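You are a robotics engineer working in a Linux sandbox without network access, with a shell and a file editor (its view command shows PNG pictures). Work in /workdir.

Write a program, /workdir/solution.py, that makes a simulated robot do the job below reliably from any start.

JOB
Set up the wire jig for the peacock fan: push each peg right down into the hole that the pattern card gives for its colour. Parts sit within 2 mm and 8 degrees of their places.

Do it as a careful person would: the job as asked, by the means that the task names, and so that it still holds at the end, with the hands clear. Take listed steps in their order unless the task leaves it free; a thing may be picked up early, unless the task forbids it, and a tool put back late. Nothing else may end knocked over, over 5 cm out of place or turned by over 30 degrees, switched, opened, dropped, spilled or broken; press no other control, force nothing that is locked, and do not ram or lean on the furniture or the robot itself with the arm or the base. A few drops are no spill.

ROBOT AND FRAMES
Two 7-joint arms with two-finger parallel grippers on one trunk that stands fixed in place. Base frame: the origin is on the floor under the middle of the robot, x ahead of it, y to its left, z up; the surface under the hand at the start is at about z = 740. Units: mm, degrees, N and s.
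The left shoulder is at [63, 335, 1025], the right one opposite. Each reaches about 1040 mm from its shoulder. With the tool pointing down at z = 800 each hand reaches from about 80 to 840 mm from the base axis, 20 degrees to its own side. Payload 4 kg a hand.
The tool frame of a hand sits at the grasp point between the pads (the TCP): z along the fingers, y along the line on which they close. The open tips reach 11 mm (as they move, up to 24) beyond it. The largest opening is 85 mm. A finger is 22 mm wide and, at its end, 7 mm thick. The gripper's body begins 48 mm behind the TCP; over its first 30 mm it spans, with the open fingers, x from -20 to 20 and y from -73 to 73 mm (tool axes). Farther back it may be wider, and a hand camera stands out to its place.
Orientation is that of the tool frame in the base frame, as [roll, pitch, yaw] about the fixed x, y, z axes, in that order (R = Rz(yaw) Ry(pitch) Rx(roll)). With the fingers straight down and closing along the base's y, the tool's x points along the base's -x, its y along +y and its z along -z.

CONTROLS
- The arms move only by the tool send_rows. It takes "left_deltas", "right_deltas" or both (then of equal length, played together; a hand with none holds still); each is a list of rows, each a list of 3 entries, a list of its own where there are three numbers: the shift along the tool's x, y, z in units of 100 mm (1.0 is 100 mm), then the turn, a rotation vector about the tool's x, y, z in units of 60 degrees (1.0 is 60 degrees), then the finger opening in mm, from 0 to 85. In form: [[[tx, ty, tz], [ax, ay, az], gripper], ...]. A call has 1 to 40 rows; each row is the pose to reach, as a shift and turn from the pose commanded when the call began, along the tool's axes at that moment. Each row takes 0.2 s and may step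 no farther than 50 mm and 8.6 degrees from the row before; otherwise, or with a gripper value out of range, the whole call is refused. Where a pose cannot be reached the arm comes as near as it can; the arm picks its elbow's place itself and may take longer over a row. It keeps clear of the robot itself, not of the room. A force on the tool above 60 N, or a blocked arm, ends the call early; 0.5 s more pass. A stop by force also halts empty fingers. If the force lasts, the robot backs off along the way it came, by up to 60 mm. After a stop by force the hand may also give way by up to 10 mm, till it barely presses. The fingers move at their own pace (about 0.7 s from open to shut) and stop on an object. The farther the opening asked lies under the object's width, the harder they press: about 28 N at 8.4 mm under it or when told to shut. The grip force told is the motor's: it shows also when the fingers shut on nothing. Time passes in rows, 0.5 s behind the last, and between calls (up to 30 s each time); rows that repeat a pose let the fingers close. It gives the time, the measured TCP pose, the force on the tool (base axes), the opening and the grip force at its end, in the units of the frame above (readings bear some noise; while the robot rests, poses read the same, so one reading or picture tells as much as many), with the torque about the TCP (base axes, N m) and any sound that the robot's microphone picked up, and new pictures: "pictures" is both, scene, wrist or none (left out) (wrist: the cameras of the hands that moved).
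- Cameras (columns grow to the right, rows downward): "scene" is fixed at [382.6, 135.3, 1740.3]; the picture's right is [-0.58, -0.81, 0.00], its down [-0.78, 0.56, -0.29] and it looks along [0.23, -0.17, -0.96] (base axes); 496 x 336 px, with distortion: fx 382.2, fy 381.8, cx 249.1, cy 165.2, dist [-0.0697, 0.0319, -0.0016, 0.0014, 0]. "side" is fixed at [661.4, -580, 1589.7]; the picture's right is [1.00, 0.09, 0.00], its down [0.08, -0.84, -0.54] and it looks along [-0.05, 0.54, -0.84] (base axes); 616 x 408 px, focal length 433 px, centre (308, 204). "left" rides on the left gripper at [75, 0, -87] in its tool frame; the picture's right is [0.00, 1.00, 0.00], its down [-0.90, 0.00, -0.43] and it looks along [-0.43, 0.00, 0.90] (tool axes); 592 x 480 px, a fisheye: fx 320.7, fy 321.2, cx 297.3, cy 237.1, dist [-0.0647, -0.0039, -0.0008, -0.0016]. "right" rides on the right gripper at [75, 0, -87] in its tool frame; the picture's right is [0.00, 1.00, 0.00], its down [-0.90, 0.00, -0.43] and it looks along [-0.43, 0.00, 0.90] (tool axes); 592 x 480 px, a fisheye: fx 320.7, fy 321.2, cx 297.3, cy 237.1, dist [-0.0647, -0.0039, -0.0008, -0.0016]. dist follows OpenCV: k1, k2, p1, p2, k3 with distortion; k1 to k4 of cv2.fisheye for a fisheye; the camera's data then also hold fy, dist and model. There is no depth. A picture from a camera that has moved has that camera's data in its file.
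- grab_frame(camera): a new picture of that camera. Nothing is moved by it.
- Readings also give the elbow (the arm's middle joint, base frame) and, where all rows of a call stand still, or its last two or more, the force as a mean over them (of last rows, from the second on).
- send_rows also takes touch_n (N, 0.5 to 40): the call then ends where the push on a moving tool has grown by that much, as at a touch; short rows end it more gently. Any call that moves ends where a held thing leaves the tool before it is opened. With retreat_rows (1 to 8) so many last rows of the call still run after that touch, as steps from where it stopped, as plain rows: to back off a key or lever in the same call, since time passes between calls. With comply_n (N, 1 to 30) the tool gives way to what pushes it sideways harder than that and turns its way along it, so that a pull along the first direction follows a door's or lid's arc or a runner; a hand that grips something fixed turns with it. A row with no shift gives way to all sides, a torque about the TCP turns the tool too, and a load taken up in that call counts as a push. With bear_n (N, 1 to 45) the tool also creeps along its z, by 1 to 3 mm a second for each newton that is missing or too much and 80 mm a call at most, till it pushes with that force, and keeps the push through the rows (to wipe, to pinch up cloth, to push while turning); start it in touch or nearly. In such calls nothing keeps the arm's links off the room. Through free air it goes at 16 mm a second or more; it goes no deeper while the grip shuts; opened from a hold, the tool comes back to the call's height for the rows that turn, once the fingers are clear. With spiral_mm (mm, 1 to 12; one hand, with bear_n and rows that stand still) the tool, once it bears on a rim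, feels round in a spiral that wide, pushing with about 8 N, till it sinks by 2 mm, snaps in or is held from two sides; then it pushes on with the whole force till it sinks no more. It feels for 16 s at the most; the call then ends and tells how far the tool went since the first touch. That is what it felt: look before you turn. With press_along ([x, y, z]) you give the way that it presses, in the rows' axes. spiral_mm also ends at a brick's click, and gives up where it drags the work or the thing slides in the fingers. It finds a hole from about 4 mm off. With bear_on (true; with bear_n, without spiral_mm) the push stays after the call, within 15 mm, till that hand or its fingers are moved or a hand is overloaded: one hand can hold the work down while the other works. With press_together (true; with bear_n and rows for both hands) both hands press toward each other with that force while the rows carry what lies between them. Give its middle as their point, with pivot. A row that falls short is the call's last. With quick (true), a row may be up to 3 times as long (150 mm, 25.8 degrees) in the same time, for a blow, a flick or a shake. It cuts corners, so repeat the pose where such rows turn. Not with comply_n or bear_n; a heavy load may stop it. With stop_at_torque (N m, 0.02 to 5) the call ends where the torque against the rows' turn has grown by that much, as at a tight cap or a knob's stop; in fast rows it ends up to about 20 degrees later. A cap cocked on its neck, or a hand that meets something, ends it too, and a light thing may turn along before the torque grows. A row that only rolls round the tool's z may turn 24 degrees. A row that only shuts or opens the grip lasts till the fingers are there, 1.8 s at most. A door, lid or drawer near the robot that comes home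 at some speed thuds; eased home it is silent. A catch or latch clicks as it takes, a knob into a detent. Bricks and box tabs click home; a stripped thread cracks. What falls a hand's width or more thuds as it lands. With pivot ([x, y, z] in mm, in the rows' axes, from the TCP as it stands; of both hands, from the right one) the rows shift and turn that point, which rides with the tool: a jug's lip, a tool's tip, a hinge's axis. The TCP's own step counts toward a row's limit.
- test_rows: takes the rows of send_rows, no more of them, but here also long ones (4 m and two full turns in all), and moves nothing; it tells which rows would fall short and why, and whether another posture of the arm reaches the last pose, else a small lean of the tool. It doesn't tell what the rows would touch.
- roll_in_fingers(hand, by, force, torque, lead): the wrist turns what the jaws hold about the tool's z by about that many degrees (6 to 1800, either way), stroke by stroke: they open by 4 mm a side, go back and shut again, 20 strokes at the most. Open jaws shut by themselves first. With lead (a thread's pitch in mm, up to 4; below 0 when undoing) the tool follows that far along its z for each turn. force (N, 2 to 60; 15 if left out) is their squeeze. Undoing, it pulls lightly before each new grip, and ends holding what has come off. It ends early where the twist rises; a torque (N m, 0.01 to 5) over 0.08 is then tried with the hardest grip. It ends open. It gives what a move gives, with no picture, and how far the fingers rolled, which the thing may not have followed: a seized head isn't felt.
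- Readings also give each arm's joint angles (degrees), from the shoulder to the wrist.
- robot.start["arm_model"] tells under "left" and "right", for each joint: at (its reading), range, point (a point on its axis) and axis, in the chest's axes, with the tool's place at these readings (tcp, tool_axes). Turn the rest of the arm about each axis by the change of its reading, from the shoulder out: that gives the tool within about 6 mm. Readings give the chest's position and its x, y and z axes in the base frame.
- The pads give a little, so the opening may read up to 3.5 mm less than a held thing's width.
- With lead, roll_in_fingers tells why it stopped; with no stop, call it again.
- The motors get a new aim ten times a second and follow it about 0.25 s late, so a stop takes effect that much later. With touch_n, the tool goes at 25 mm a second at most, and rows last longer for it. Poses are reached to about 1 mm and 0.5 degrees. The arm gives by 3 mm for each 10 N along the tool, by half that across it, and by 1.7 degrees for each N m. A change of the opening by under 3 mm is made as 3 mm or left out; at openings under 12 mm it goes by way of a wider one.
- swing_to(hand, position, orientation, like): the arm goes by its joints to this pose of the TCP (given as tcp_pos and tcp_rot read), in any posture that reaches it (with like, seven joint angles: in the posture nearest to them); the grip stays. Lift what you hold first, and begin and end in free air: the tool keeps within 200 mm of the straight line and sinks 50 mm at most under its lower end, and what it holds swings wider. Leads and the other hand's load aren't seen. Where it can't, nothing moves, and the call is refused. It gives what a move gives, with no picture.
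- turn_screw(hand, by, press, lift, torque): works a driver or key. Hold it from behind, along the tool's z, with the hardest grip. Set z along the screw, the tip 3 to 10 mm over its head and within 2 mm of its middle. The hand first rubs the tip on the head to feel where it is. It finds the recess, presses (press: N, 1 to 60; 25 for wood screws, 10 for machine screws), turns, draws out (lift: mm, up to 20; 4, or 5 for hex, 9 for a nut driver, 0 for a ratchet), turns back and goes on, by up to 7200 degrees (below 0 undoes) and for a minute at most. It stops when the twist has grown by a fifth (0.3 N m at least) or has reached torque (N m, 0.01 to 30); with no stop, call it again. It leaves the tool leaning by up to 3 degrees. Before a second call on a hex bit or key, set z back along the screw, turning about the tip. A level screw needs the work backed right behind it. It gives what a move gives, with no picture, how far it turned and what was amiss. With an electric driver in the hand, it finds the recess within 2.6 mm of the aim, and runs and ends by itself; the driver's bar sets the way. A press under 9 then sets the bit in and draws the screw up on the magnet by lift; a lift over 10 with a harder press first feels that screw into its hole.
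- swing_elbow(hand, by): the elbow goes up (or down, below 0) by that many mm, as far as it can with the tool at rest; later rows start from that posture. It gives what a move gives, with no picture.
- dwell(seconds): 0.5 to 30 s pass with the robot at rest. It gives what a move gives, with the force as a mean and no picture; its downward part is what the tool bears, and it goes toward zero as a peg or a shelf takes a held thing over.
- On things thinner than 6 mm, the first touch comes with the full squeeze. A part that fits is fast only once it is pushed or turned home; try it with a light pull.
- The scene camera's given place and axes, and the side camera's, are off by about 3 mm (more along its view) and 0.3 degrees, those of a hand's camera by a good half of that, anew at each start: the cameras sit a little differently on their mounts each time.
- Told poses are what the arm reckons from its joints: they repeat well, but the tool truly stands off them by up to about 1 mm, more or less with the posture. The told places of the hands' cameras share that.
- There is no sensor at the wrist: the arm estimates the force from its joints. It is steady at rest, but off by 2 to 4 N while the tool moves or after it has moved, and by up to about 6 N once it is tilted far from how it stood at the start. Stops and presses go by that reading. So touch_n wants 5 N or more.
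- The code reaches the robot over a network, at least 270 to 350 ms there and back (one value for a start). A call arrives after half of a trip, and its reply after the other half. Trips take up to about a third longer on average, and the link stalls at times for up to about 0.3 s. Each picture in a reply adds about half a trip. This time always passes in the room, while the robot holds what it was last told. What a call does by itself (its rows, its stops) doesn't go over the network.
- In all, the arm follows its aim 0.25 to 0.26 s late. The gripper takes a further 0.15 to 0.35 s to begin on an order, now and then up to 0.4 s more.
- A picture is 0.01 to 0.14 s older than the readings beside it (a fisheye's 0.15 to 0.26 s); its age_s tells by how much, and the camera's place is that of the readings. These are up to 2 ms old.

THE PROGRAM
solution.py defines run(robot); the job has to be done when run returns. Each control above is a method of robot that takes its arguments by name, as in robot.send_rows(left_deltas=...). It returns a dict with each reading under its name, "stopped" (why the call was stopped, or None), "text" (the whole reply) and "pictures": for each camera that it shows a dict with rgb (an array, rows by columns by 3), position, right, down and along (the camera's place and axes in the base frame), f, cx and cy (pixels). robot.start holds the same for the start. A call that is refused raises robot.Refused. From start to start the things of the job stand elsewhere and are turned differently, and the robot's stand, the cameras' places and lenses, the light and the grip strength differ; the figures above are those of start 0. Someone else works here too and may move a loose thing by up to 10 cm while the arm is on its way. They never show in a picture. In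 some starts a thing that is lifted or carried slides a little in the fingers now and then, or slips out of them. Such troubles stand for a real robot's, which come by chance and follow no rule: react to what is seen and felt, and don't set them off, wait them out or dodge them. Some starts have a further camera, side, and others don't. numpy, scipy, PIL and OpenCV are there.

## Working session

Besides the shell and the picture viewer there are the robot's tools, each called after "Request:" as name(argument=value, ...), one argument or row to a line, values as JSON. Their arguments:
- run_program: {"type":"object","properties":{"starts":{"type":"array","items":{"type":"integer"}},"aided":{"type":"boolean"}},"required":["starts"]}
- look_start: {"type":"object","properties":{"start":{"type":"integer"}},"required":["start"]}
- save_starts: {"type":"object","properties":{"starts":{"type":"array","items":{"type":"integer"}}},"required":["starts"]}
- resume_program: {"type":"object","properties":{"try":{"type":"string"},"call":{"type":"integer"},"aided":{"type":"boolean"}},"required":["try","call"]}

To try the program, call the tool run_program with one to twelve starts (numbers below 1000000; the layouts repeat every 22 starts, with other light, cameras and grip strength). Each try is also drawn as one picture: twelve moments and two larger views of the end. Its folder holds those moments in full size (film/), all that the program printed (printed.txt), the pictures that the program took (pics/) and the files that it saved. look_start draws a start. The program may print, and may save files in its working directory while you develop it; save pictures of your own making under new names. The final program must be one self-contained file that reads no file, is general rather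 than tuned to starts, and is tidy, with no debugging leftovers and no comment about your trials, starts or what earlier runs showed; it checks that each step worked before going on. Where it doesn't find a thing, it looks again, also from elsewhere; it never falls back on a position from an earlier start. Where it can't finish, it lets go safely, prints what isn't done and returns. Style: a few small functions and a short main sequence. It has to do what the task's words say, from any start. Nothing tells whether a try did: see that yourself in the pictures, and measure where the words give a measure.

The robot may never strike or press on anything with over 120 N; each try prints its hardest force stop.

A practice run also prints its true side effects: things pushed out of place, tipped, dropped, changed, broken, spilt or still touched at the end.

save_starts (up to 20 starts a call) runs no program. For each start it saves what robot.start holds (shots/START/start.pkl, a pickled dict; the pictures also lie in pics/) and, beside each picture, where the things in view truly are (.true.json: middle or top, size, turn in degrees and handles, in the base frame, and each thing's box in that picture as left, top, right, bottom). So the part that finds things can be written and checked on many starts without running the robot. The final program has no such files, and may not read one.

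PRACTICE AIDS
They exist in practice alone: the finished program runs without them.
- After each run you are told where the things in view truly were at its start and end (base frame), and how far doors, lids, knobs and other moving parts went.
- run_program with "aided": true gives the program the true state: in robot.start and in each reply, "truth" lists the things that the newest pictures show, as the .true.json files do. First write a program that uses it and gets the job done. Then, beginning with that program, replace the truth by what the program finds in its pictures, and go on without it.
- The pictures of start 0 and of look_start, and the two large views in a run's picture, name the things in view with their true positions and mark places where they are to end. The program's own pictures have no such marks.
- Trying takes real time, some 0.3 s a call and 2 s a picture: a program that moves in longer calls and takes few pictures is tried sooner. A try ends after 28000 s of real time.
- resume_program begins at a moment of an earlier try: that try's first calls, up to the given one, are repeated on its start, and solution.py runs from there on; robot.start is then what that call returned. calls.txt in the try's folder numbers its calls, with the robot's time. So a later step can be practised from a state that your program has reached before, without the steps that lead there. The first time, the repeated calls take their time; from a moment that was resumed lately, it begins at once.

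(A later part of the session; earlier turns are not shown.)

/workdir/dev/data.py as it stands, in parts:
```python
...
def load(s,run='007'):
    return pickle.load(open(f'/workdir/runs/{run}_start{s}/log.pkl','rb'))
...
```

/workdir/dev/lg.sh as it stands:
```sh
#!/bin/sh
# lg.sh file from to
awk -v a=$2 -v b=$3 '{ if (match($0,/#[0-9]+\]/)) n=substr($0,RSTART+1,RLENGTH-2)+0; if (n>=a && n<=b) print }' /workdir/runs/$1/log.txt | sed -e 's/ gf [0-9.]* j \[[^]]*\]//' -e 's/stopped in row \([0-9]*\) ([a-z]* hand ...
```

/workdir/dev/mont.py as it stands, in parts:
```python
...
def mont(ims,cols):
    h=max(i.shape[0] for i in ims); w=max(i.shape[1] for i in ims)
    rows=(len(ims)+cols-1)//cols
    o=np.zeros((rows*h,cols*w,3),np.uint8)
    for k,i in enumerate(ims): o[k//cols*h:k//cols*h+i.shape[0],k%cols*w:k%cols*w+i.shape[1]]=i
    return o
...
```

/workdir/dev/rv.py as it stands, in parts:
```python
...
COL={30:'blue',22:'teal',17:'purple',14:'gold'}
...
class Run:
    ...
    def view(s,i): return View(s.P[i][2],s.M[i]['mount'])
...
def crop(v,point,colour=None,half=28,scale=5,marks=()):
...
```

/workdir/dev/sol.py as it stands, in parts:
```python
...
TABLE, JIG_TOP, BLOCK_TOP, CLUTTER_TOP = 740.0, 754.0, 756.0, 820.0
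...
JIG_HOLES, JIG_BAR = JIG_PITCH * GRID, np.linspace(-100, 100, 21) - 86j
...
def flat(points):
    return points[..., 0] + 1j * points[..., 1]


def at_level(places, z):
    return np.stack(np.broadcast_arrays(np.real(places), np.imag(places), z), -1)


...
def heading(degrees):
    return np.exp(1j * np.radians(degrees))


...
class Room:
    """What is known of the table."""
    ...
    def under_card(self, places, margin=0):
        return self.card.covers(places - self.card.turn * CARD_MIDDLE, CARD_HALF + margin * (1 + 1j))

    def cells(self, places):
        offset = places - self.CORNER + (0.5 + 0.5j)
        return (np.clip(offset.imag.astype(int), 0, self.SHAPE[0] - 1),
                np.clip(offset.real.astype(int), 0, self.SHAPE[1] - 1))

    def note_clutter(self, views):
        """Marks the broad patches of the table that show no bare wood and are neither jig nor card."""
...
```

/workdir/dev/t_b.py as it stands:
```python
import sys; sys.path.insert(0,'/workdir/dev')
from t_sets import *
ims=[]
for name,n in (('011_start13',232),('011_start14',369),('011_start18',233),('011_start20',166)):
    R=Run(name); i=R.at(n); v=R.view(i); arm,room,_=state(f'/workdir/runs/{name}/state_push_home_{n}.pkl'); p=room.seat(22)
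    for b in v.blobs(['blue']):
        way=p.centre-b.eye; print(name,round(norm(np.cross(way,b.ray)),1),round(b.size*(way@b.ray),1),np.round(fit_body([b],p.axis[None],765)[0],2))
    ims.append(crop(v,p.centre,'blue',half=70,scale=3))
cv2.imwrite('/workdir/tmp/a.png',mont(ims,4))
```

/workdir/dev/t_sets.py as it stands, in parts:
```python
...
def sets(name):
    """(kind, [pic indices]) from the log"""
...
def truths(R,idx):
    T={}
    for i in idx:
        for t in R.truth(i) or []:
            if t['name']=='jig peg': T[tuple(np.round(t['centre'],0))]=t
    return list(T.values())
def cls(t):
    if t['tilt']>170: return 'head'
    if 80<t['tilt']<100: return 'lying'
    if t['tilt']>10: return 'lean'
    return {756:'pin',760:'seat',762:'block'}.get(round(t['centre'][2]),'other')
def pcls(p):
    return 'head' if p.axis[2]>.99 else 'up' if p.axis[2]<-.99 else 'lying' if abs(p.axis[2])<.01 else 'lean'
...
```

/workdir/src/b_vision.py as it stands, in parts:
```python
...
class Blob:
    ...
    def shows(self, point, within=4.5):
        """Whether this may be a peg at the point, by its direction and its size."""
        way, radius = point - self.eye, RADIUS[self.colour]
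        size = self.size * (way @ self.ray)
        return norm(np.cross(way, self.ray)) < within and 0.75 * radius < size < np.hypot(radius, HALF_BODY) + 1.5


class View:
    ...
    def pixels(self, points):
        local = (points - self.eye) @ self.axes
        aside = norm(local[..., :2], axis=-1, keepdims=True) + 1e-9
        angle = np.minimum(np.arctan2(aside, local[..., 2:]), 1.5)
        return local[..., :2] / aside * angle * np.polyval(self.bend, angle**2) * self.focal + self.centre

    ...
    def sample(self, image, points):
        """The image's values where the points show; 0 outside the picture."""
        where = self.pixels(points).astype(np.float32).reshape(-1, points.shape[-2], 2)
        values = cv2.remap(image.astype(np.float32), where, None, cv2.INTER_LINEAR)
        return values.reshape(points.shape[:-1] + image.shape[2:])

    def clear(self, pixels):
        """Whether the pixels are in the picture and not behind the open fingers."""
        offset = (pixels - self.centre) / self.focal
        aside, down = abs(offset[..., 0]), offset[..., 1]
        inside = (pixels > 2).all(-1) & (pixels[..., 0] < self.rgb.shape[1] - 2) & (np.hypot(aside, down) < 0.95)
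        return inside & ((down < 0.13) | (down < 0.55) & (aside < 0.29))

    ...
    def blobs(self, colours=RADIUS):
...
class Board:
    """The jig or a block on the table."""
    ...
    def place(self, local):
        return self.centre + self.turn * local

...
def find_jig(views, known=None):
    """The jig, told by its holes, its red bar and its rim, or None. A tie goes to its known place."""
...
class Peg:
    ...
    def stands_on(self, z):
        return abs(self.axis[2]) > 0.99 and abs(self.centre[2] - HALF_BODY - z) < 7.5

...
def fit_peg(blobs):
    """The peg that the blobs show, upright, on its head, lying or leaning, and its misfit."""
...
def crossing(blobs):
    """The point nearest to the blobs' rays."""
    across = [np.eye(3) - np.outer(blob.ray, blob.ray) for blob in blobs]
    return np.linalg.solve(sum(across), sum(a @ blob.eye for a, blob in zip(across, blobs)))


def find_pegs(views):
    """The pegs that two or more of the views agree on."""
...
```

```bash
cd /workdir && sed -i "s/for name,n in (/for name,n in (('012_start52',235),/" dev/t_b.py && timeout 120 python3 dev/t_b.py; dev/lg.sh 012_start53 345 375 200; echo ......; dev/lg.sh 012_start53 448 470 200
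```

```text
012_start52 1.1 17.9 1.37
011_start13 2.6 16.7 0.82
011_start14 2.1 16.8 0.74
011_start18 2.2 16.6 1.01
011_start20 1.3 16.3 0.51
[615 #345] r 3 [383.8, -192.2, 821.6] 10.8/-45.0/-0.1 F [-0.2, -0.4, -1.5] w 28.3 
[616 #346] r 1 [382.0, -192.8, 806.7] 10.8/-45.1/-0.1 F [-1.7, -0.7, 0.8] w 28.3 
[619 #347] r 10 {'touch_n': 7} [381.8, -192.9, 766.3] 10.8/-45.1/-0.1 F [0.0, -0.6, 0.7] w 28.3 
[621 #348] r 3 [381.9, -192.9, 766.7] 10.8/-45.0/-0.1 F [0.1, -0.8, 1.1] w 16.8 
[623 #349] r 4 [381.5, -192.2, 781.8] 10.8/-45.0/-0.1 F [-0.3, -0.1, -2.2] w 16.8 
[624 #350] r 3 [382.5, -192.3, 822.4] 10.8/-45.0/-0.1 F [-0.9, -0.7, -1.5] w 16.8 
[624 #350] > put_down right stands
[624 #350] < choose_place Reach([514.6, -78.9, 774.8]@30/45/0 op29 held purple[2.9, 0.0, 22.3]ax[-0.71, 0.0, 0.71] peg purple[530.0, -70.0, 761.0]UPR)
[625 #351] r 1 [382.1, -192.4, 833.5] 10.8/-45.0/-0.1 F [0.0, 0.6, -1.9] w 16.8 
[629 #352] r 15 [514.2, -79.1, 833.6] 30.3/45.1/0.0 F [-1.4, 0.8, -1.1] w 16.8 
[630 #353] r 1 [514.6, -78.3, 829.8] 30.2/45.1/0.1 F [-1.1, 1.6, 0.5] w 16.8 
[632 #354] r 10 {'touch_n': 7} [514.3, -78.3, 790.8] 30.2/45.1/0.1 F [-1.4, 1.6, -0.2] w 7.2 ['stopped in row 9 (right hand): the held thing left the tool
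[632 #354] > let_go right 29.0
[634 #355] r 3 [514.0, -78.6, 790.4] 30.2/45.0/0.1 F [-1.7, 1.3, -0.4] w 29.2 
[636 #356] r 3 [514.0, -78.6, 846.2] 30.2/45.0/0.1 F [-0.3, 1.0, -3.5] w 29.2 
[638 #357] r 3 [513.8, -78.6, 845.3] 30.2/45.0/0.1 F [-0.6, 0.7, -2.7] w 85.2 
[638 #357] < put_down purple[530.0, -70.0, 761.0]UPR
[638 #357] > examine right purple[530.0, -70.0, 761.0]UPR
[640 #358] r 5 [509.6, -128.2, 854.6] 29.5/18.3/-0.2 F [-1.3, 1.2, -1.2] w 85.2 
[640 #359] pic 79 right
[643 #360] r 2 [469.4, -58.9, 855.1] 29.4/18.2/-0.1 F [0.4, 2.4, -1.0] w 85.2 
[643 #361] pic 80 right
[643 #361] < find_blocks (Board((685.3-266.9j),90.2))
[643 #361] < examine purple[558.9, -60.3, 748.5]ax[-0.95, -0.31, -0.0]
[643 #361] < choose_place Reach([410.0, -310.0, 770.5]@4/-0/0 op29 held purple[0.0, 0.0, 22.0]ax[-1.0, 0.0, 0.0] peg purple[410.0, -310.0, 748.5]ax[-1.0, -0.07, 0.0])
[643 #361] < choose_grasp (Reach([558.9, -60.3, 770.5]@18/-0/0 op29 held purple[0.0, 0.0, 22.0]ax[-1.0, 0.0, 0.0] peg purple[558.9, -60.3, 748.5]ax[-0.95, -0.31, -0.0]), rests)
[643 #361] > take right purple[558.9, -60.3, 748.5]ax[-0.95, -0.31, -0.0] Reach([558.9, -60.3, 770.5]@18/-0/0 op29 held purple[0.0, 0.0, 22.0]ax[-1.0, 0.0, 0.0] peg purple[558.9, -60.3, 748.5]ax[-0.95
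[646 #362] r 4 [559.5, -60.1, 825.7] 17.9/-0.0/0.3 F [-1.5, 1.3, -0.5] w 85.2 
[646 #363] pic 81 right
[646 #363] < find_again purple[558.4, -61.0, 748.5]ax[-0.95, -0.31, -0.0]
[649 #364] r 3 [558.5, -59.5, 825.2] 17.9/0.2/0.2 F [-0.9, 1.4, 0.6] w 29.2 
[650 #365] r 1 [558.2, -60.5, 810.6] 17.9/0.2/0.2 F [-0.4, 2.2, -1.0] w 29.2 
[653 #366] r 11 {'touch_n': 7} [558.7, -61.1, 769.9] 17.9/0.2/0.2 F [-0.7, 0.9, 1.1] w 29.2 
[655 #367] r 3 [558.7, -61.1, 770.3] 17.9/-0.0/-0.3 F [0.2, 0.4, 1.1] w 16.8 
[657 #368] r 4 [558.1, -61.2, 786.3] 17.9/-0.0/-0.3 F [-0.2, 1.7, -2.2] w 16.8 
[658 #369] r 2 [558.2, -61.5, 825.9] 17.9/0.1/0.2 F [-1.1, 0.8, -2.4] w 16.8 
[658 #369] > put_down right rests
[658 #369] < choose_place Reach([410.3, -310.0, 769.9]@4/-0/0 op29 held purple[-0.3, 0.0, 21.4]ax[-1.0, 0.0, 0.0] peg purple[410.0, -310.0, 748.5]ax[-1.0, -0.07, 0.0])
[662 #370] r 12 [411.0, -309.9, 825.3] 4.3/-0.0/-0.1 F [-0.3, 1.5, -1.2] w 16.8 
[664 #371] r 10 {'touch_n': 7} [411.1, -309.8, 775.8] 4.3/-0.0/-0.1 F [-0.6, 1.6, 0.0] w 16.8 
[667 #372] r 15 {'touch_n': 5} [410.8, -310.3, 770.0] 4.3/-0.0/-0.1 F [-1.7, 1.7, 0.4] w 16.8 ["TOUCH 8
[667 #372] > let_go right 29.0
[669 #373] r 3 [410.8, -310.3, 770.0] 4.3/-0.0/-0.1 F [-1.5, 1.8, -0.3] w 28.8 
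[670 #374] r 3 [410.6, -310.5, 825.4] 4.3/-0.0/-0.1 F [-1.5, 0.2, -2.5] w 28.8 
[672 #375] r 3 [411.2, -310.2, 825.0] 4.3/-0.0/-0.1 F [-0.6, 0.0, -0.9] w 84.8 
[672 #375] < put_down purple[410.0, -310.0, 748.5]ax[-1.0, -0.07, 0.0]
[672 #375] > examine right purple[410.0, -310.0, 748.5]ax[-1.0, -0.07, 0.0]
......
[796 #448] r 11 {'touch_n': 7} [422.7, -124.4, 766.9] 29.9/-45.1/0.1 F [-1.8, 0.2, -0.2] w 29.5 
[798 #449] r 3 [422.6, -124.2, 767.1] 30.4/-45.1/0.1 F [-1.5, -0.1, -0.1] w 16.8 
[800 #450] r 3 [422.3, -124.6, 782.0] 30.4/-45.1/0.1 F [-1.7, -0.1, -3.6] w 16.8 
[801 #451] r 2 [422.8, -124.5, 821.8] 29.6/-44.8/-0.2 F [-1.9, 0.5, -2.2] w 16.8 
[801 #451] > put_down right stands
[801 #451] < choose_place Reach([514.0, -79.2, 775.2]@30/45/0 op29 held purple[3.0, 0.0, 23.1]ax[-0.71, 0.0, 0.71] peg purple[530.0, -70.0, 761.0]UPR)
[802 #452] r 1 [422.3, -124.8, 833.4] 29.7/-44.8/-0.2 F [-0.4, 0.8, -1.9] w 16.8 
[806 #453] r 15 [513.8, -79.4, 834.2] 30.1/45.1/0.0 F [-2.1, 3.2, -2.9] w 17.2 
[807 #454] r 1 [514.0, -79.2, 830.3] 30.0/45.0/0.0 F [-1.3, 2.8, -1.4] w 17.2 
[810 #455] r 10 {'touch_n': 7} [514.0, -78.9, 780.5] 30.0/45.0/0.1 F [-0.8, 1.7, -0.1] w 17.2 
[813 #456] r 15 {'touch_n': 5} [514.4, -78.8, 773.1] 30.0/45.0/0.0 F [-1.6, 0.8, 0.9] w 17.2 ["TOUCH 10
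[813 #456] > let_go right 29.0
[815 #457] r 3 [514.4, -78.8, 773.1] 30.0/45.0/0.1 F [-1.4, 0.7, 0.2] w 28.8 
[816 #458] r 3 [513.9, -79.5, 827.8] 29.9/45.0/0.1 F [-1.3, 1.6, -3.1] w 28.8 
[818 #459] r 3 [514.1, -78.9, 827.8] 30.0/45.0/0.1 F [-1.4, 1.6, -3.4] w 85.2 
[818 #459] < put_down purple[530.0, -70.0, 761.0]UPR
[818 #459] > examine right purple[530.0, -70.0, 761.0]UPR
[820 #460] r 5 [508.7, -128.0, 855.0] 29.5/18.6/-0.1 F [-0.7, 0.9, -1.2] w 85.2 
[820 #461] pic 96 right
[822 #462] r 2 [468.5, -57.7, 855.1] 29.5/18.3/0.0 F [0.0, 0.7, -0.7] w 85.2 
[822 #463] pic 97 right
[822 #463] < find_blocks (Board((685.6-266.6j),90.3))
[822 #463] < examine purple[543.3, -42.8, 748.5]ax[-0.42, -0.91, -0.0]
[822 #463] < choose_place Reach([410.0, -310.0, 766.5]@4/-0/0 op29 held purple[0.0, 0.0, 18.0]ax[-1.0, 0.0, 0.0] peg purple[410.0, -310.0, 748.5]ax[-1.0, -0.07, 0.0])
[822 #463] < choose_grasp (Reach([543.3, -42.8, 766.5]@65/-0/0 op29 held purple[0.0, 0.0, 18.0]ax[-1.0, 0.0, 0.0] peg purple[543.3, -42.8, 748.5]ax[-0.42, -0.91, -0.0]), rests)
[822 #463] > take right purple[543.3, -42.8, 748.5]ax[-0.42, -0.91, -0.0] Reach([543.3, -42.8, 766.5]@65/-0/0 op29 held purple[0.0, 0.0, 18.0]ax[-1.0, 0.0, 0.0] peg purple[543.3, -42.8, 748.5]ax[-0.42
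[825 #464] r 7 [543.7, -43.0, 821.3] 65.1/-0.2/0.3 F [-3.2, 0.4, -0.3] w 85.2 
[825 #465] pic 98 right
[825 #465] < find_again purple[543.3, -43.6, 748.5]ax[-0.42, -0.91, -0.0]
[828 #466] r 3 [543.4, -43.2, 821.3] 65.0/-0.1/0.2 F [-2.6, 0.4, -0.6] w 28.8 
[829 #467] r 1 [542.8, -43.3, 806.0] 64.9/-0.0/-0.1 F [-1.6, 2.0, -0.9] w 28.8 
[832 #468] r 10 {'touch_n': 7} [542.9, -43.6, 766.4] 65.0/-0.0/-0.1 F [-0.8, 0.5, 0.4] w 28.8 
[834 #469] r 3 [542.9, -43.7, 766.6] 65.0/-0.0/-0.1 F [-0.7, 0.5, 0.7] w 16.8 
[836 #470] r 3 [543.4, -43.8, 781.7] 64.9/-0.0/-0.1 F [-0.5, 2.4, -2.0] w 16.8 
```

View /workdir/tmp/a.png

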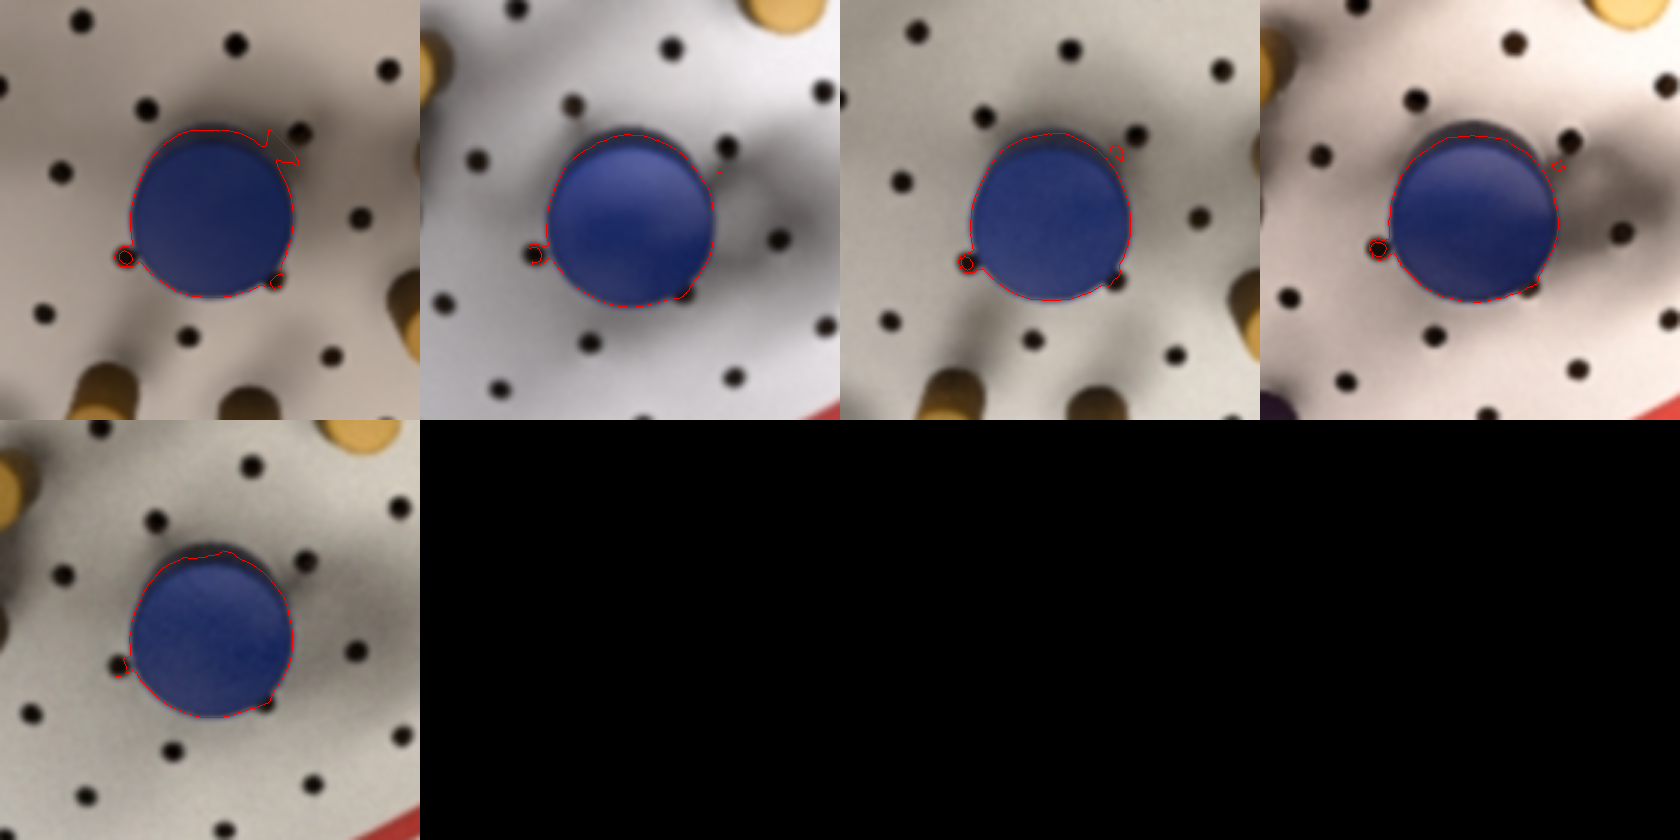

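```bash
cd /workdir && cat > dev/t_slip.py <<'EOF'
import sys,re,glob,numpy as np
for d in sorted(sum((glob.glob(f'/workdir/runs/{a}*') for a in sys.argv[1:]),[])):
    L=open(d+'/log.txt').read().split('\n'); col=None; before=[]; 
    for i,l in enumerate(L):
        m=re.search(r'> take \w+ ([a-z]+)\[',l)
        if m: col=m.group(1)
        if 'left the tool' in l:
            m=re.search(r'(\[[-\d., ]+\]) (\S+/\S+/\S+)',l); pos=np.array(eval(m.group(1)))
            got=[]
            for k in L[i:i+90]:
                mm=re.search(r'(?:\]\s+|< examine )'+col+r'(\[.*?\])ax(\[.*?\])',k)
                if mm: got.append(np.array(eval(mm.group(1))))
            got.sort(key=lambda p:np.linalg.norm((p-pos)[:2]))
            print(d[14:],col,pos,m.group(2),'->',got[0] if got else None, round(np.linalg.norm((got[0]-pos)[:2])) if got else '')
EOF
timeout 60 python3 dev/t_slip.py 00 01; ls runs/012_start52/pics | head -8
```

```text
000_left.json
000_left.png
000_right.json
000_right.png
000_scene.json
000_scene.png
000_side.json
000_side.pngTraceback (most recent call last):
  File "/workdir/dev/t_slip.py", line 3, in <module>
    L=open(d+'/log.txt').read().split('\n'); col=None; before=[];
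      ~~~~^^^^^^^^^^^^^^
FileNotFoundError: [Errno 2] No such file or directory: '/workdir/runs/003_start2/log.txt'
```

```bash
cd /workdir && cat > dev/t_top.py <<'EOF'
import sys; sys.path.insert(0,'/workdir/dev')
from t_sets import *
ims=[]
for name in sys.argv[1:]:
    R=Run(name); idx=[i for k,i in sets(name) if k=='survey'][0]
    X,Y=np.meshgrid(np.arange(1050,150,-2.0),np.arange(750,-750,-2.0),indexing='ij'); P=at_level(X+1j*Y,TABLE)
    acc=np.zeros(X.shape+(3,)); w=np.zeros(X.shape)
    for i in idx:
        v=R.view(i); ok=v.clear(v.pixels(P))*1/norm(P-v.eye,axis=-1)**8; acc+=v.sample(v.rgb,P)*ok[...,None]; w+=ok
    im=(acc/(w[...,None]+1e-60)).clip(0,255).astype(np.uint8)[...,::-1].copy()
    for x in range(200,1001,100): cv2.line(im,(0,(1050-x)//2),(20,(1050-x)//2),(255,255,255)); cv2.putText(im,str(x),(22,(1050-x)//2+4),0,.4,(255,255,255))
    for x,y in product(range(370,531,40),range(70,371,60)):
        for s in (1,-1): cv2.circle(im,((750-s*y)//2,(1050-x)//2),2,(0,255,0),-1)
    ims.append(im)
cv2.imwrite('/workdir/tmp/a.png',mont(ims,2))
EOF
timeout 200 python3 dev/t_top.py 012_start52 012_start46 012_start47 012_start44
```

```text
(no output)
```

View /workdir/tmp/a.png

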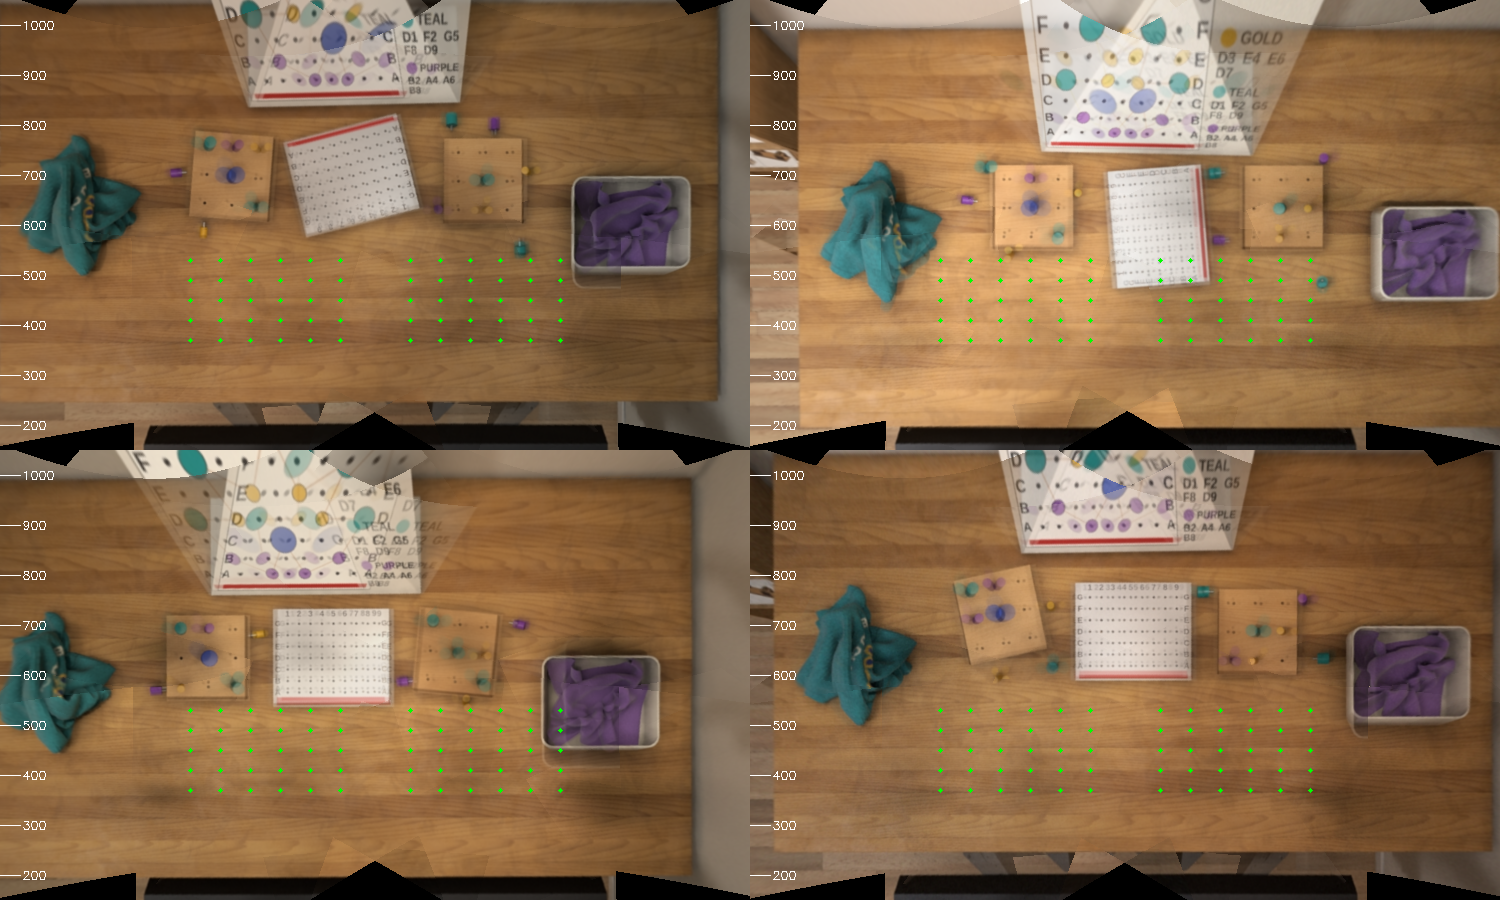

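```bash
cd /workdir && timeout 60 python3 dev/t_slip.py 007 008 009 01; dev/lg.sh 012_start52 372 385 200;  dev/lg.sh 012_start52 405 405 200
```

```text
[687 #372] l 10 [431.3, 336.0, 949.6] -0.3/-0.0/-0.3 F [-1.9, -1.3, -0.7] w 84.9 
[687 #372] > examine right purple[632.6, -124.3, 761.0]UPR
[690 #373] r 6 [596.9, -180.5, 851.5] 20.5/22.1/-0.1 F [0.3, 2.1, 3.4] w 84.9 
[690 #374] pic 83 right
[693 #375] r 2 [568.8, -105.4, 852.0] 20.5/22.1/-0.1 F [-2.4, 0.3, 1.9] w 84.9 
[693 #376] pic 84 right
[693 #376] < find_blocks (Board((686.6-216.9j),90.4))
[693 #376] < examine purple[632.3, -125.5, 761.0]UPR
[693 #376] < choose_place Reach([753.2, -7.6, 788.3]@23/15/0 op29 held purple[-4.0, 0.0, 23.0]ax[-0.26, 0.0, 0.97] peg purple[755.1, -6.8, 765.0]UPR)
[693 #376] < choose_grasp (Reach([630.4, -126.3, 784.3]@23/15/0 op29 held purple[-4.0, 0.0, 23.0]ax[-0.26, 0.0, 0.97] peg purple[632.3, -125.5, 761.0]UPR), seats)
[693 #376] > take right purple[632.3, -125.5, 761.0]UPR Reach([630.4, -126.3, 784.3]@23/15/0 op29 held purple[-4.0, 0.0, 23.0]ax[-0.26, 0.0, 0.97] peg purple[632.3, -125.5, 761.0]UPR)
[696 #377] r 2 [630.3, -125.4, 839.4] 22.4/14.9/-0.2 F [0.6, 2.8, 1.2] w 84.9 
[696 #378] pic 85 right
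[696 #378] < find_again purple[632.9, -125.3, 761.0]UPR
[699 #379] r 3 [630.2, -125.5, 839.1] 22.4/14.9/-0.2 F [0.7, 3.0, 1.2] w 28.8 
[700 #380] r 1 [630.6, -125.7, 823.4] 22.4/14.9/-0.2 F [-1.5, 2.1, 2.2] w 28.8 
[703 #381] r 10 {'touch_n': 7} [630.7, -125.2, 784.4] 22.8/15.1/-0.1 F [-1.7, 1.7, 2.0] w 28.8 
[705 #382] r 3 [630.5, -125.8, 784.5] 22.9/15.2/0.0 F [-2.5, 0.4, 2.0] w 8.1 
[707 #383] r 3 [630.5, -125.8, 784.5] 22.9/15.2/0.0 F [-2.5, 0.4, 2.0] w 28.8 
[707 #383] !! take Trouble('the fingers missed the purple peg')
[707 #383] > recover left 
[707 #383] > recover right 
[708 #384] r 3 [631.2, -126.0, 839.7] 22.8/15.3/0.0 F [0.4, -0.2, 0.5] w 28.8 
[709 #385] r 1 [630.8, -126.2, 849.2] 22.9/15.2/0.0 F [-0.6, 0.9, 2.6] w 28.8 
[744 #405] r 6 [429.8, -335.3, 949.6] 0.0/-0.2/-0.1 F [-0.5, 1.3, 0.9] w 84.9 
[744 #405] < find_jig Board((697.9+47j),104.0)
[744 #405] < find_blocks (Board((695.5+286j),85.4), Board((686.4-216.5j),90.3))
[744 #405] ROOM Board((697.9+47j),104.0) (Board((695.5+286j),85.4), Board((686.4-216.5j),90.3)) [5, 16, 22, 29, 33, 35, 39, 41, 52] Board((846.3+92j),-88.8)
[744 #405] purple[696.0, -112.6, 748.5]ax[0.97, 0.22, 0.0]
[744 #405] teal[550.0, -291.1, 751.0]ax[1.0, 0.05, 0.0]
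[744 #405] teal[805.7, -150.9, 751.0]ax[-1.0, -0.03, -0.0]
[744 #405] teal[686.4, -216.2, 767.0]UPR
[744 #405] purple[798.8, -236.8, 748.5]ax[-1.0, 0.02, 0.0]
[744 #405] > examine right teal[686.4, -216.2, 767.0]UPRTraceback (most recent call last):
  File "/workdir/dev/t_slip.py", line 3, in <module>
    L=open(d+'/log.txt').read().split('\n'); col=None; before=[];
      ~~~~^^^^^^^^^^^^^^
FileNotFoundError: [Errno 2] No such file or directory: '/workdir/runs/007_start1/log.txt'
```

```bash
cd /workdir && timeout 60 python3 dev/t_slip.py 008 009 01; grep -n "ROOM" runs/012_*/log.txt | awk -F'ROOM' '{print $1, substr($2,1,110)}' | cut -c6-170 | head -50
```

```text
012_start43/log.txt:63:[104 #47]   Board((685.5+35.5j),-90.0) (Board((685.4+284.8j),90.0), Board((684.6-213.7j),89.9)) [] Board((837.4+103.2j),-
012_start43/log.txt:272:[330 #178]   Board((684.9+35.6j),-90.1) (Board((685.2+285j),90.1), Board((684.3-213.1j),89.9)) [29, 33, 39] Board((837.4+1
012_start43/log.txt:833:[952 #548]   Board((685.1+35.6j),-90.0) (Board((685.6+284.2j),89.9), Board((684.3-212.1j),90.0)) [3, 5, 10, 16, 22, 27, 29
012_start44/log.txt:60:[98 #44]   Board((686.1-15.2j),-90.0) (Board((717.8+250.1j),101.8), Board((684.8-264.3j),89.7)) [] Board((854.3+46j),-89
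012_start44/log.txt:123:[152 #77]   Board((686.1-15.2j),-90.0) (Board((717.8+250.2j),101.8), Board((684.3-264.3j),89.7)) [] Board((854.3+46j),-89
012_start44/log.txt:858:[958 #560]   Board((686.3-15.2j),-90.0) (Board((717.1+250j),101.8), Board((684.9-265.5j),89.7)) [3, 5, 10, 16, 22, 27, 29,
012_start45/log.txt:60:[96 #44]   Board((644.7-71.9j),-179.4) (Board((634.7+170.6j),84.9), Board((637-313.5j),90.1)) [] Board((808.7-54.2j),-89
012_start45/log.txt:856:[997 #567]   Board((644.4-71j),-179.2) (Board((634.8+170.5j),84.8), Board((636-311.8j),89.8)) [3, 5, 10, 16, 22, 27, 29, 3
012_start46/log.txt:60:[94 #44]   Board((596.1-64.3j),4.4) (Board((635.1+185.7j),90.0), Board((634.6-313.8j),90.0)) [] Board((752.2+3.1j),-91.1
012_start46/log.txt:892:[1066 #591]   Board((596.5-64.2j),4.4) (Board((635.7+186.1j),90.1), Board((634.3-313.6j),89.7)) [3, 5, 10, 16, 22, 27, 29, 
012_start47/log.txt:60:[102 #44]   Board((635.6+85.6j),-89.8) (Board((634.8+336j),90.1), Board((644.1-162.2j),84.8)) [] Board((770.7+165.9j),-89
012_start47/log.txt:852:[1034 #562]   Board((635.6+85.7j),-89.8) (Board((634.8+335.2j),90.1), Board((644.4-162.5j),84.9)) [3, 5, 10, 16, 22, 27, 29
012_start48/log.txt:60:[97 #44]   Board((685.1-14.7j),-90.0) (Board((685.3+235.9j),90.1), Board((700.3-262.7j),85.9)) [] Board((830.9+6.9j),-89
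012_start48/log.txt:790:[926 #522]   Board((685-14.3j),-90.0) (Board((685.3+236.6j),90.0), Board((699.6-262.9j),85.7)) [3, 5, 10, 16, 22, 27, 29, 
012_start49/log.txt:60:[98 #44]   Board((686-15.3j),-90.0) (Board((685.6+235.7j),90.1), Board((718.3-300.2j),86.7)) [] Board((850.4-30.3j),-93.
012_start49/log.txt:742:[860 #496]   Board((685.8-14.9j),-90.0) (Board((685.6+235.6j),89.9), Board((718.2-302.7j),86.8)) [3, 5, 10, 16, 22, 27, 29
012_start50/log.txt:60:[94 #44]   Board((634.4-14.9j),-90.1) (Board((632+215.9j),95.2), Board((633.5-264.2j),90.1)) [] Board((793.8+0.9j),-92.3
012_start50/log.txt:859:[981 #570]   Board((634.1-14.6j),-90.1) (Board((631.8+216.1j),95.2), Board((633.1-263.6j),89.9)) [3, 5, 10, 16, 22, 27, 29
012_start51/log.txt:60:[101 #44]   Board((686.5-14.6j),-89.9) (Board((690.6+213.6j),95.5), Board((686.9-264.6j),90.0)) [] Board((845.5+7.3j),-90
012_start51/log.txt:340:[424 #223]   Board((686.3-14.4j),-89.9) (Board((690.5+213.8j),95.5), Board((687.1-264.1j),89.7)) [29, 33, 39, 41] Board((8
012_start51/log.txt:978:[1175 #639]   Board((686.2-14.6j),-89.9) (Board((691+213.7j),95.5), Board((687.3-264.5j),89.8)) [3, 5, 10, 16, 22, 27, 29, 
012_start52/log.txt:60:[97 #44]   Board((697.7+46.5j),103.9) (Board((695.8+286.4j),85.7), Board((686.6-216j),90.0)) [] Board((846.3+92j),-88.8)
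012_start52/log.txt:386:[476 #255]   Board((697.9+46.8j),103.9) (Board((695.6+286.5j),85.6), Board((686.6-216.5j),90.3)) [22, 29, 33, 35, 39, 41] 
012_start52/log.txt:616:[744 #405]   Board((697.9+47j),104.0) (Board((695.5+286j),85.4), Board((686.4-216.5j),90.3)) [5, 16, 22, 29, 33, 35, 39, 4
012_start52/log.txt:1077:[1314 #709]   Board((697.7+46.9j),103.9) (Board((695.2+285.8j),85.5), Board((686.9-217.2j),90.2)) [3, 5, 10, 16, 22, 27, 29
012_start53/log.txt:60:[99 #44]   Board((685.3-15.5j),-90.0) (Board((691.5+219.6j),94.8), Board((685.3-266.1j),90.1)) [] Board((849.2-43.3j),-8
012_start53/log.txt:844:[982 #556]   Board((685.5-15.2j),-90.0) (Board((691.4+220.2j),95.0), Board((685.4-267.2j),90.2)) [3, 5, 10, 16, 22, 27, 29
012_start53/log.txt:966:[1131 #639]   Board((685.5-15.5j),-90.0) (Board((691.4+220.2j),95.0), Board((685.6-267.3j),90.2)) [3, 5, 10, 16, 22, 27, 29
012_start55/log.txt:60:[100 #44]   Board((617.2+24.2j),-153.0) (Board((647.5+301.6j),93.9), Board((634.7-213.7j),90.0)) [] Board((799.7+35.9j),-
012_start55/log.txt:764:[932 #510]   Board((616.7+24j),-153.0) (Board((648.1+301.1j),94.4), Board((634-212.4j),90.0)) [5, 10, 16, 22, 27, 29, 33, 
012_start55/log.txt:867:[1051 #576]   Board((617.2+24.2j),-153.0) (Board((648+301.3j),94.4), Board((634.5-212.7j),89.9)) [3, 5, 10, 16, 22, 27, 29,
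012_start55/log.txt:991:[1207 #661]   Board((617+24.1j),-153.1) (Board((647.9+301.2j),94.5), Board((634.3-212.4j),90.1)) [3, 16, 22, 27, 29, 39, 41
012_start55/log.txt:1013:[1236 #679]   Board((616.8+24.3j),-153.1) (Board((647.9+301.1j),94.5), Board((634.1-212.3j),90.1)) [5, 10, 16, 22, 27, 29, 
012_start55/log.txt:1035:[1263 #697]   Board((617.1+24.2j),-152.9) (Board((647.8+301.5j),94.5), Board((634.7-212.8j),90.1)) [3, 5, 10, 16, 22, 27, 2Traceback (most recent call last):
  File "/workdir/dev/t_slip.py", line 11, in <module>
    mm=re.search(r'(?:\]\s+|< examine )'+col+r'(\[.*?\])ax(\[.*?\])',k)
                 ~~~~~~~~~~~~~~~~~~~~~~~^~~~
TypeError: can only concatenate str (not "NoneType") to str
```

```bash
cd /workdir && sed -i 's/if .left the tool. in l:/if "left the tool" in l and col:/' dev/t_slip.py && timeout 60 python3 dev/t_slip.py 008 009 01; grep -h "ROOM" runs/012_start55/log.txt | sed 's/Board([^)]*)[^)]*)//g' | cut -c1-200; cat > dev/t_miss.py <<'EOF'
import sys; sys.path.insert(0,'/workdir/dev')
from t_sets import *
name=sys.argv[1]; R=Run(name); S=[i for k,i in sets(name) if k=='survey']; idx=S[int(sys.argv[2])]
V=[R.view(i) for i in idx]; jig=find_jig(V); P=find_pegs(V); ims=[]
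pat={22:'blue',**{h:'gold' for h in (29,39,41,33)},**{h:'teal' for h in (27,46,58,52,35)},**{h:'purple' for h in (10,3,5,16)}}
for h,c in pat.items():
    p=at_level(jig.place(JIG_HOLES[h]),765); m=[q for q in P if q.colour==c and norm(q.centre-p)<14]
    if m and m[0].stands_on(JIG_TOP): continue
    B=[b for v in V for b in v.blobs([c]) if b.shows(p,6)]
    print(h,c,[(np.round(q.centre-p,1),np.round(q.axis,2)) for q in m],len(B),fit_peg(B) if len(B)>1 else None)
    ims+=[crop(v,p,c,half=22,scale=5) for v in V]
cv2.imwrite('/workdir/tmp/a.png',mont(ims,8))
EOF
timeout 200 python3 dev/t_miss.py 012_start55 -3
```

```text
[100 #44] ROOM  (, ) [] 
[932 #510] ROOM  (, ) [5, 10, 16, 22, 27, 29, 33, 39, 41, 58] 
[1051 #576] ROOM  (, ) [3, 5, 10, 16, 22, 27, 29, 33, 39, 46, 52, 58] 
[1207 #661] ROOM  (, ) [3, 16, 22, 27, 29, 39, 41, 46, 52, 58] 
[1236 #679] ROOM  (, ) [5, 10, 16, 22, 27, 29, 33, 35, 39, 41, 46, 52, 58] 
[1263 #697] ROOM  (, ) [3, 5, 10, 16, 22, 27, 29, 33, 35, 39, 41, 46, 52, 58] 
33 gold [] 5 (np.float64(1.0757410883335345), Peg(colour='gold', centre=array([577.24860518,   4.48291307, 766.68784699]), axis=array([-0., -0., -1.])))
35 teal [] 3 (np.float64(1.062262618381452), Peg(colour='teal', centre=array([537.85759843, -14.66509497, 765.64780709]), axis=array([-0., -0., -1.])))
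10 purple [] 4 (np.float64(1.0063391524984466), Peg(colour='purple', centre=array([656.29473709,  93.10900338, 766.09567351]), axis=array([-0., -0., -1.])))
5 purple [] 4 (np.float64(1.0178949369281336), Peg(colour='purple', centre=array([566.54359663,  73.43292995, 767.44346134]), axis=array([-0., -0., -1.])))
```

View /workdir/tmp/a.png

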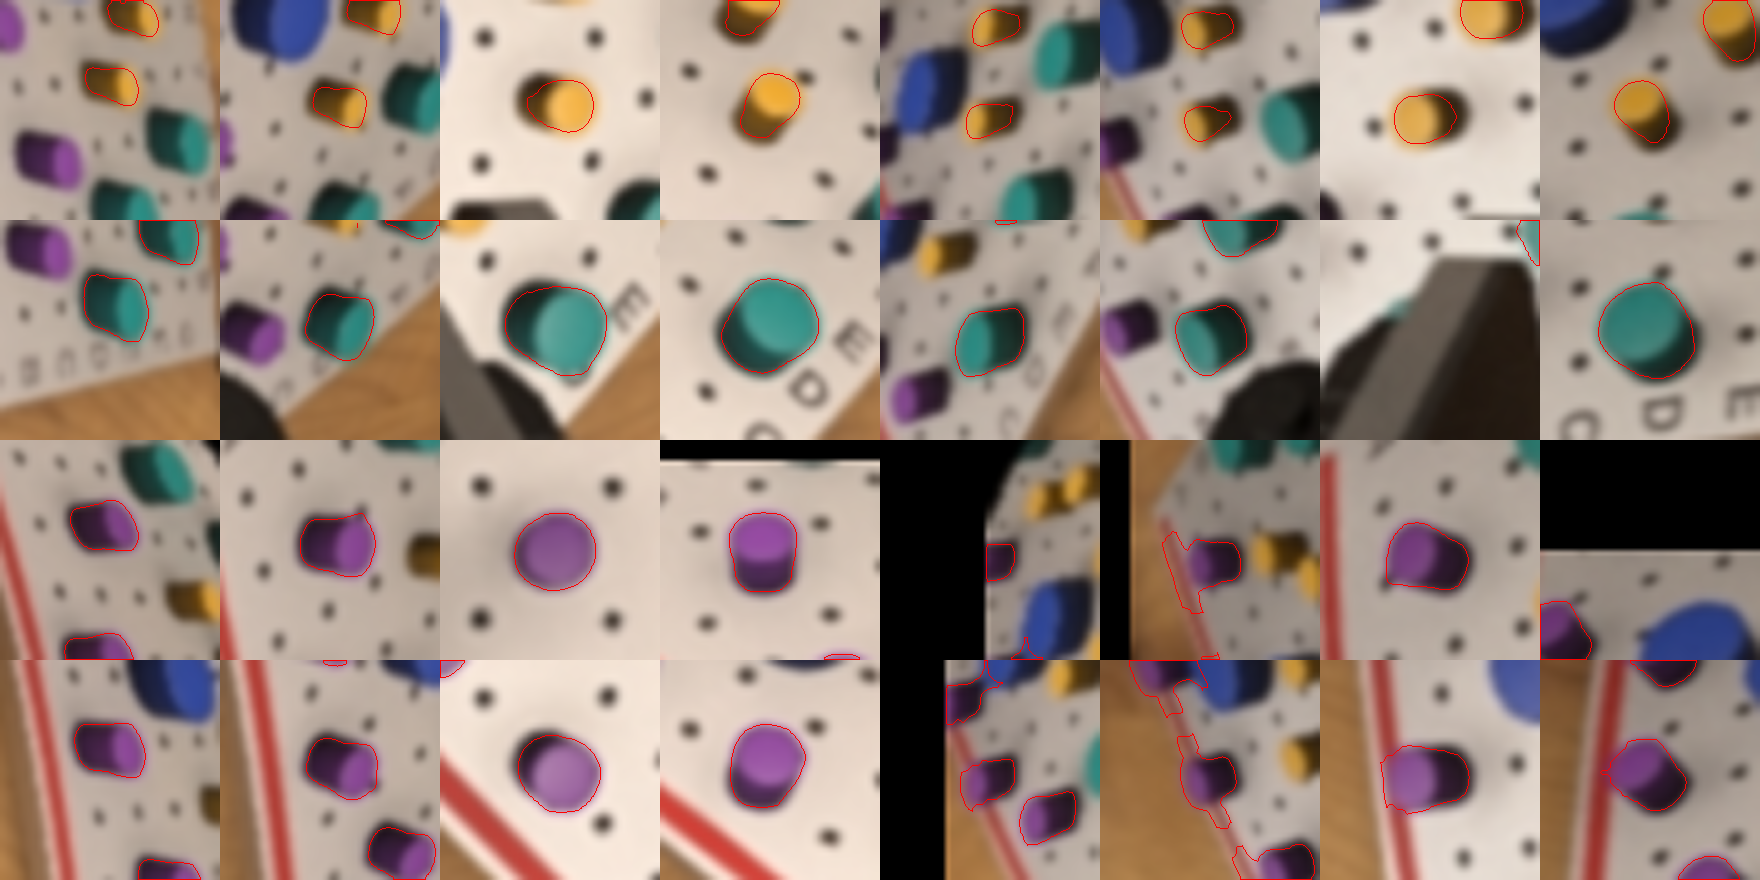

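```bash
cd /workdir && cat > dev/t_mis.py <<'EOF'
import sys,glob,os; sys.path.insert(0,'/workdir/dev')
from t_sets import *
def cands(views,limit):
    blobs = [blob for view in views for blob in view.blobs()]
    groups = set()
    for first, second in combinations(blobs, 2):
        if first.colour == second.colour and first.ray @ second.ray < 0.99:
            point = crossing([first, second])
            if TABLE < point[2] < TABLE + 45 and first.shows(point) and second.shows(point):
                groups.add(tuple(i for i, b in enumerate(blobs) if b.colour == first.colour and b.shows(point)))
    pegs, used = [], set()
    for group in sorted(groups, key=lambda group: (-len(group), group)):
        if not used & set(group):
            misfit, peg = fit_peg([blobs[i] for i in group])
            if misfit < limit and all(norm(peg.centre - other[0].centre) > 12 for other in pegs):
                pegs.append((peg,misfit,len(group))); used |= set(group)
    return pegs
out=[]
for d in sorted(sum((glob.glob(f'/workdir/runs/{a}*') for a in sys.argv[2:]),[])):
    name=os.path.basename(d); R=Run(name); log=open(d+'/log.txt').read()
    m=re.search(r'ROOM .*Board\((\S+?),(\S+?)\)\n',log); room=Room(Board(complex(m.group(1)),heading(float(m.group(2)))),{})
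    for kind,idx in sets(name):
        if kind not in('survey','examine') or len(idx)<2: continue
        V=[R.view(i) for i in idx]; T=truths(R,idx)
        if kind=='survey': room.jig=find_jig(V,room.jig) or room.jig; room.note_clutter(V)
        for p,mis,n in cands(V,2.5):
            if room.under_card(flat(p.centre)) or not(p.centre[2] < BLOCK_TOP or not room.clutter[room.cells(flat(p.centre))]): continue
            t=[t for t in T if COL[t['size'][0]]==p.colour and norm(p.centre+5*p.axis-t['centre'])<16]
            out.append((name,kind,idx[0],p.colour,np.round(p.centre),round(mis,2),n,(cls(t[0]) if t else 'FALSE') if T else '?',pcls(p)))
pickle.dump(out,open(sys.argv[1],'wb'))
EOF
(timeout 560 python3 dev/t_mis.py tmp/m1.pkl 011 > tmp/m1.txt 2>&1 &); timeout 560 python3 dev/t_mis.py tmp/m2.pkl 012; for i in $(seq 1 20); do pgrep -f t_mis.py >/dev/null || break; sleep 3; done; cat tmp/m1.txt; python3 - <<'EOF'
import pickle,numpy as np
for f in ('m1','m2'):
    O=pickle.load(open(f'/workdir/tmp/{f}.pkl','rb'))
    for kind in('survey','examine'):
        for lab in sorted({o[7] for o in O}):
            m=np.array([o[5] for o in O if o[1]==kind and o[7]==lab])
            if len(m): print(f,kind,lab,len(m),np.histogram(m,[0,.4,.6,.8,.9,1,1.1,1.2,1.4,1.6,2,2.5])[0])
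EOF
```

```text
m1 survey block 139 [44 51 40  3  0  1  0  0  0  0  0]
m1 survey lying 79 [23 33 19  2  2  0  0  0  0  0  0]
m1 survey pin 25 [ 2 15  5  1  1  1  0  0  0  0  0]
m1 survey seat 261 [ 28 109  67  33  11   9   3   1   0   0   0]
m1 examine FALSE 3 [0 0 2 0 0 0 0 1 0 0 0]
m1 examine block 218 [218   0   0   0   0   0   0   0   0   0   0]
m1 examine lying 160 [160   0   0   0   0   0   0   0   0   0   0]
m1 examine pin 75 [72  3  0  0  0  0  0  0  0  0  0]
m1 examine seat 218 [211   6   1   0   0   0   0   0   0   0   0]
m2 survey ? 476 [151 134  89  26  18  23  23   9   2   1   0]
m2 examine ? 1006 [988  13   4   1   0   0   0   0   0   0   0]
```

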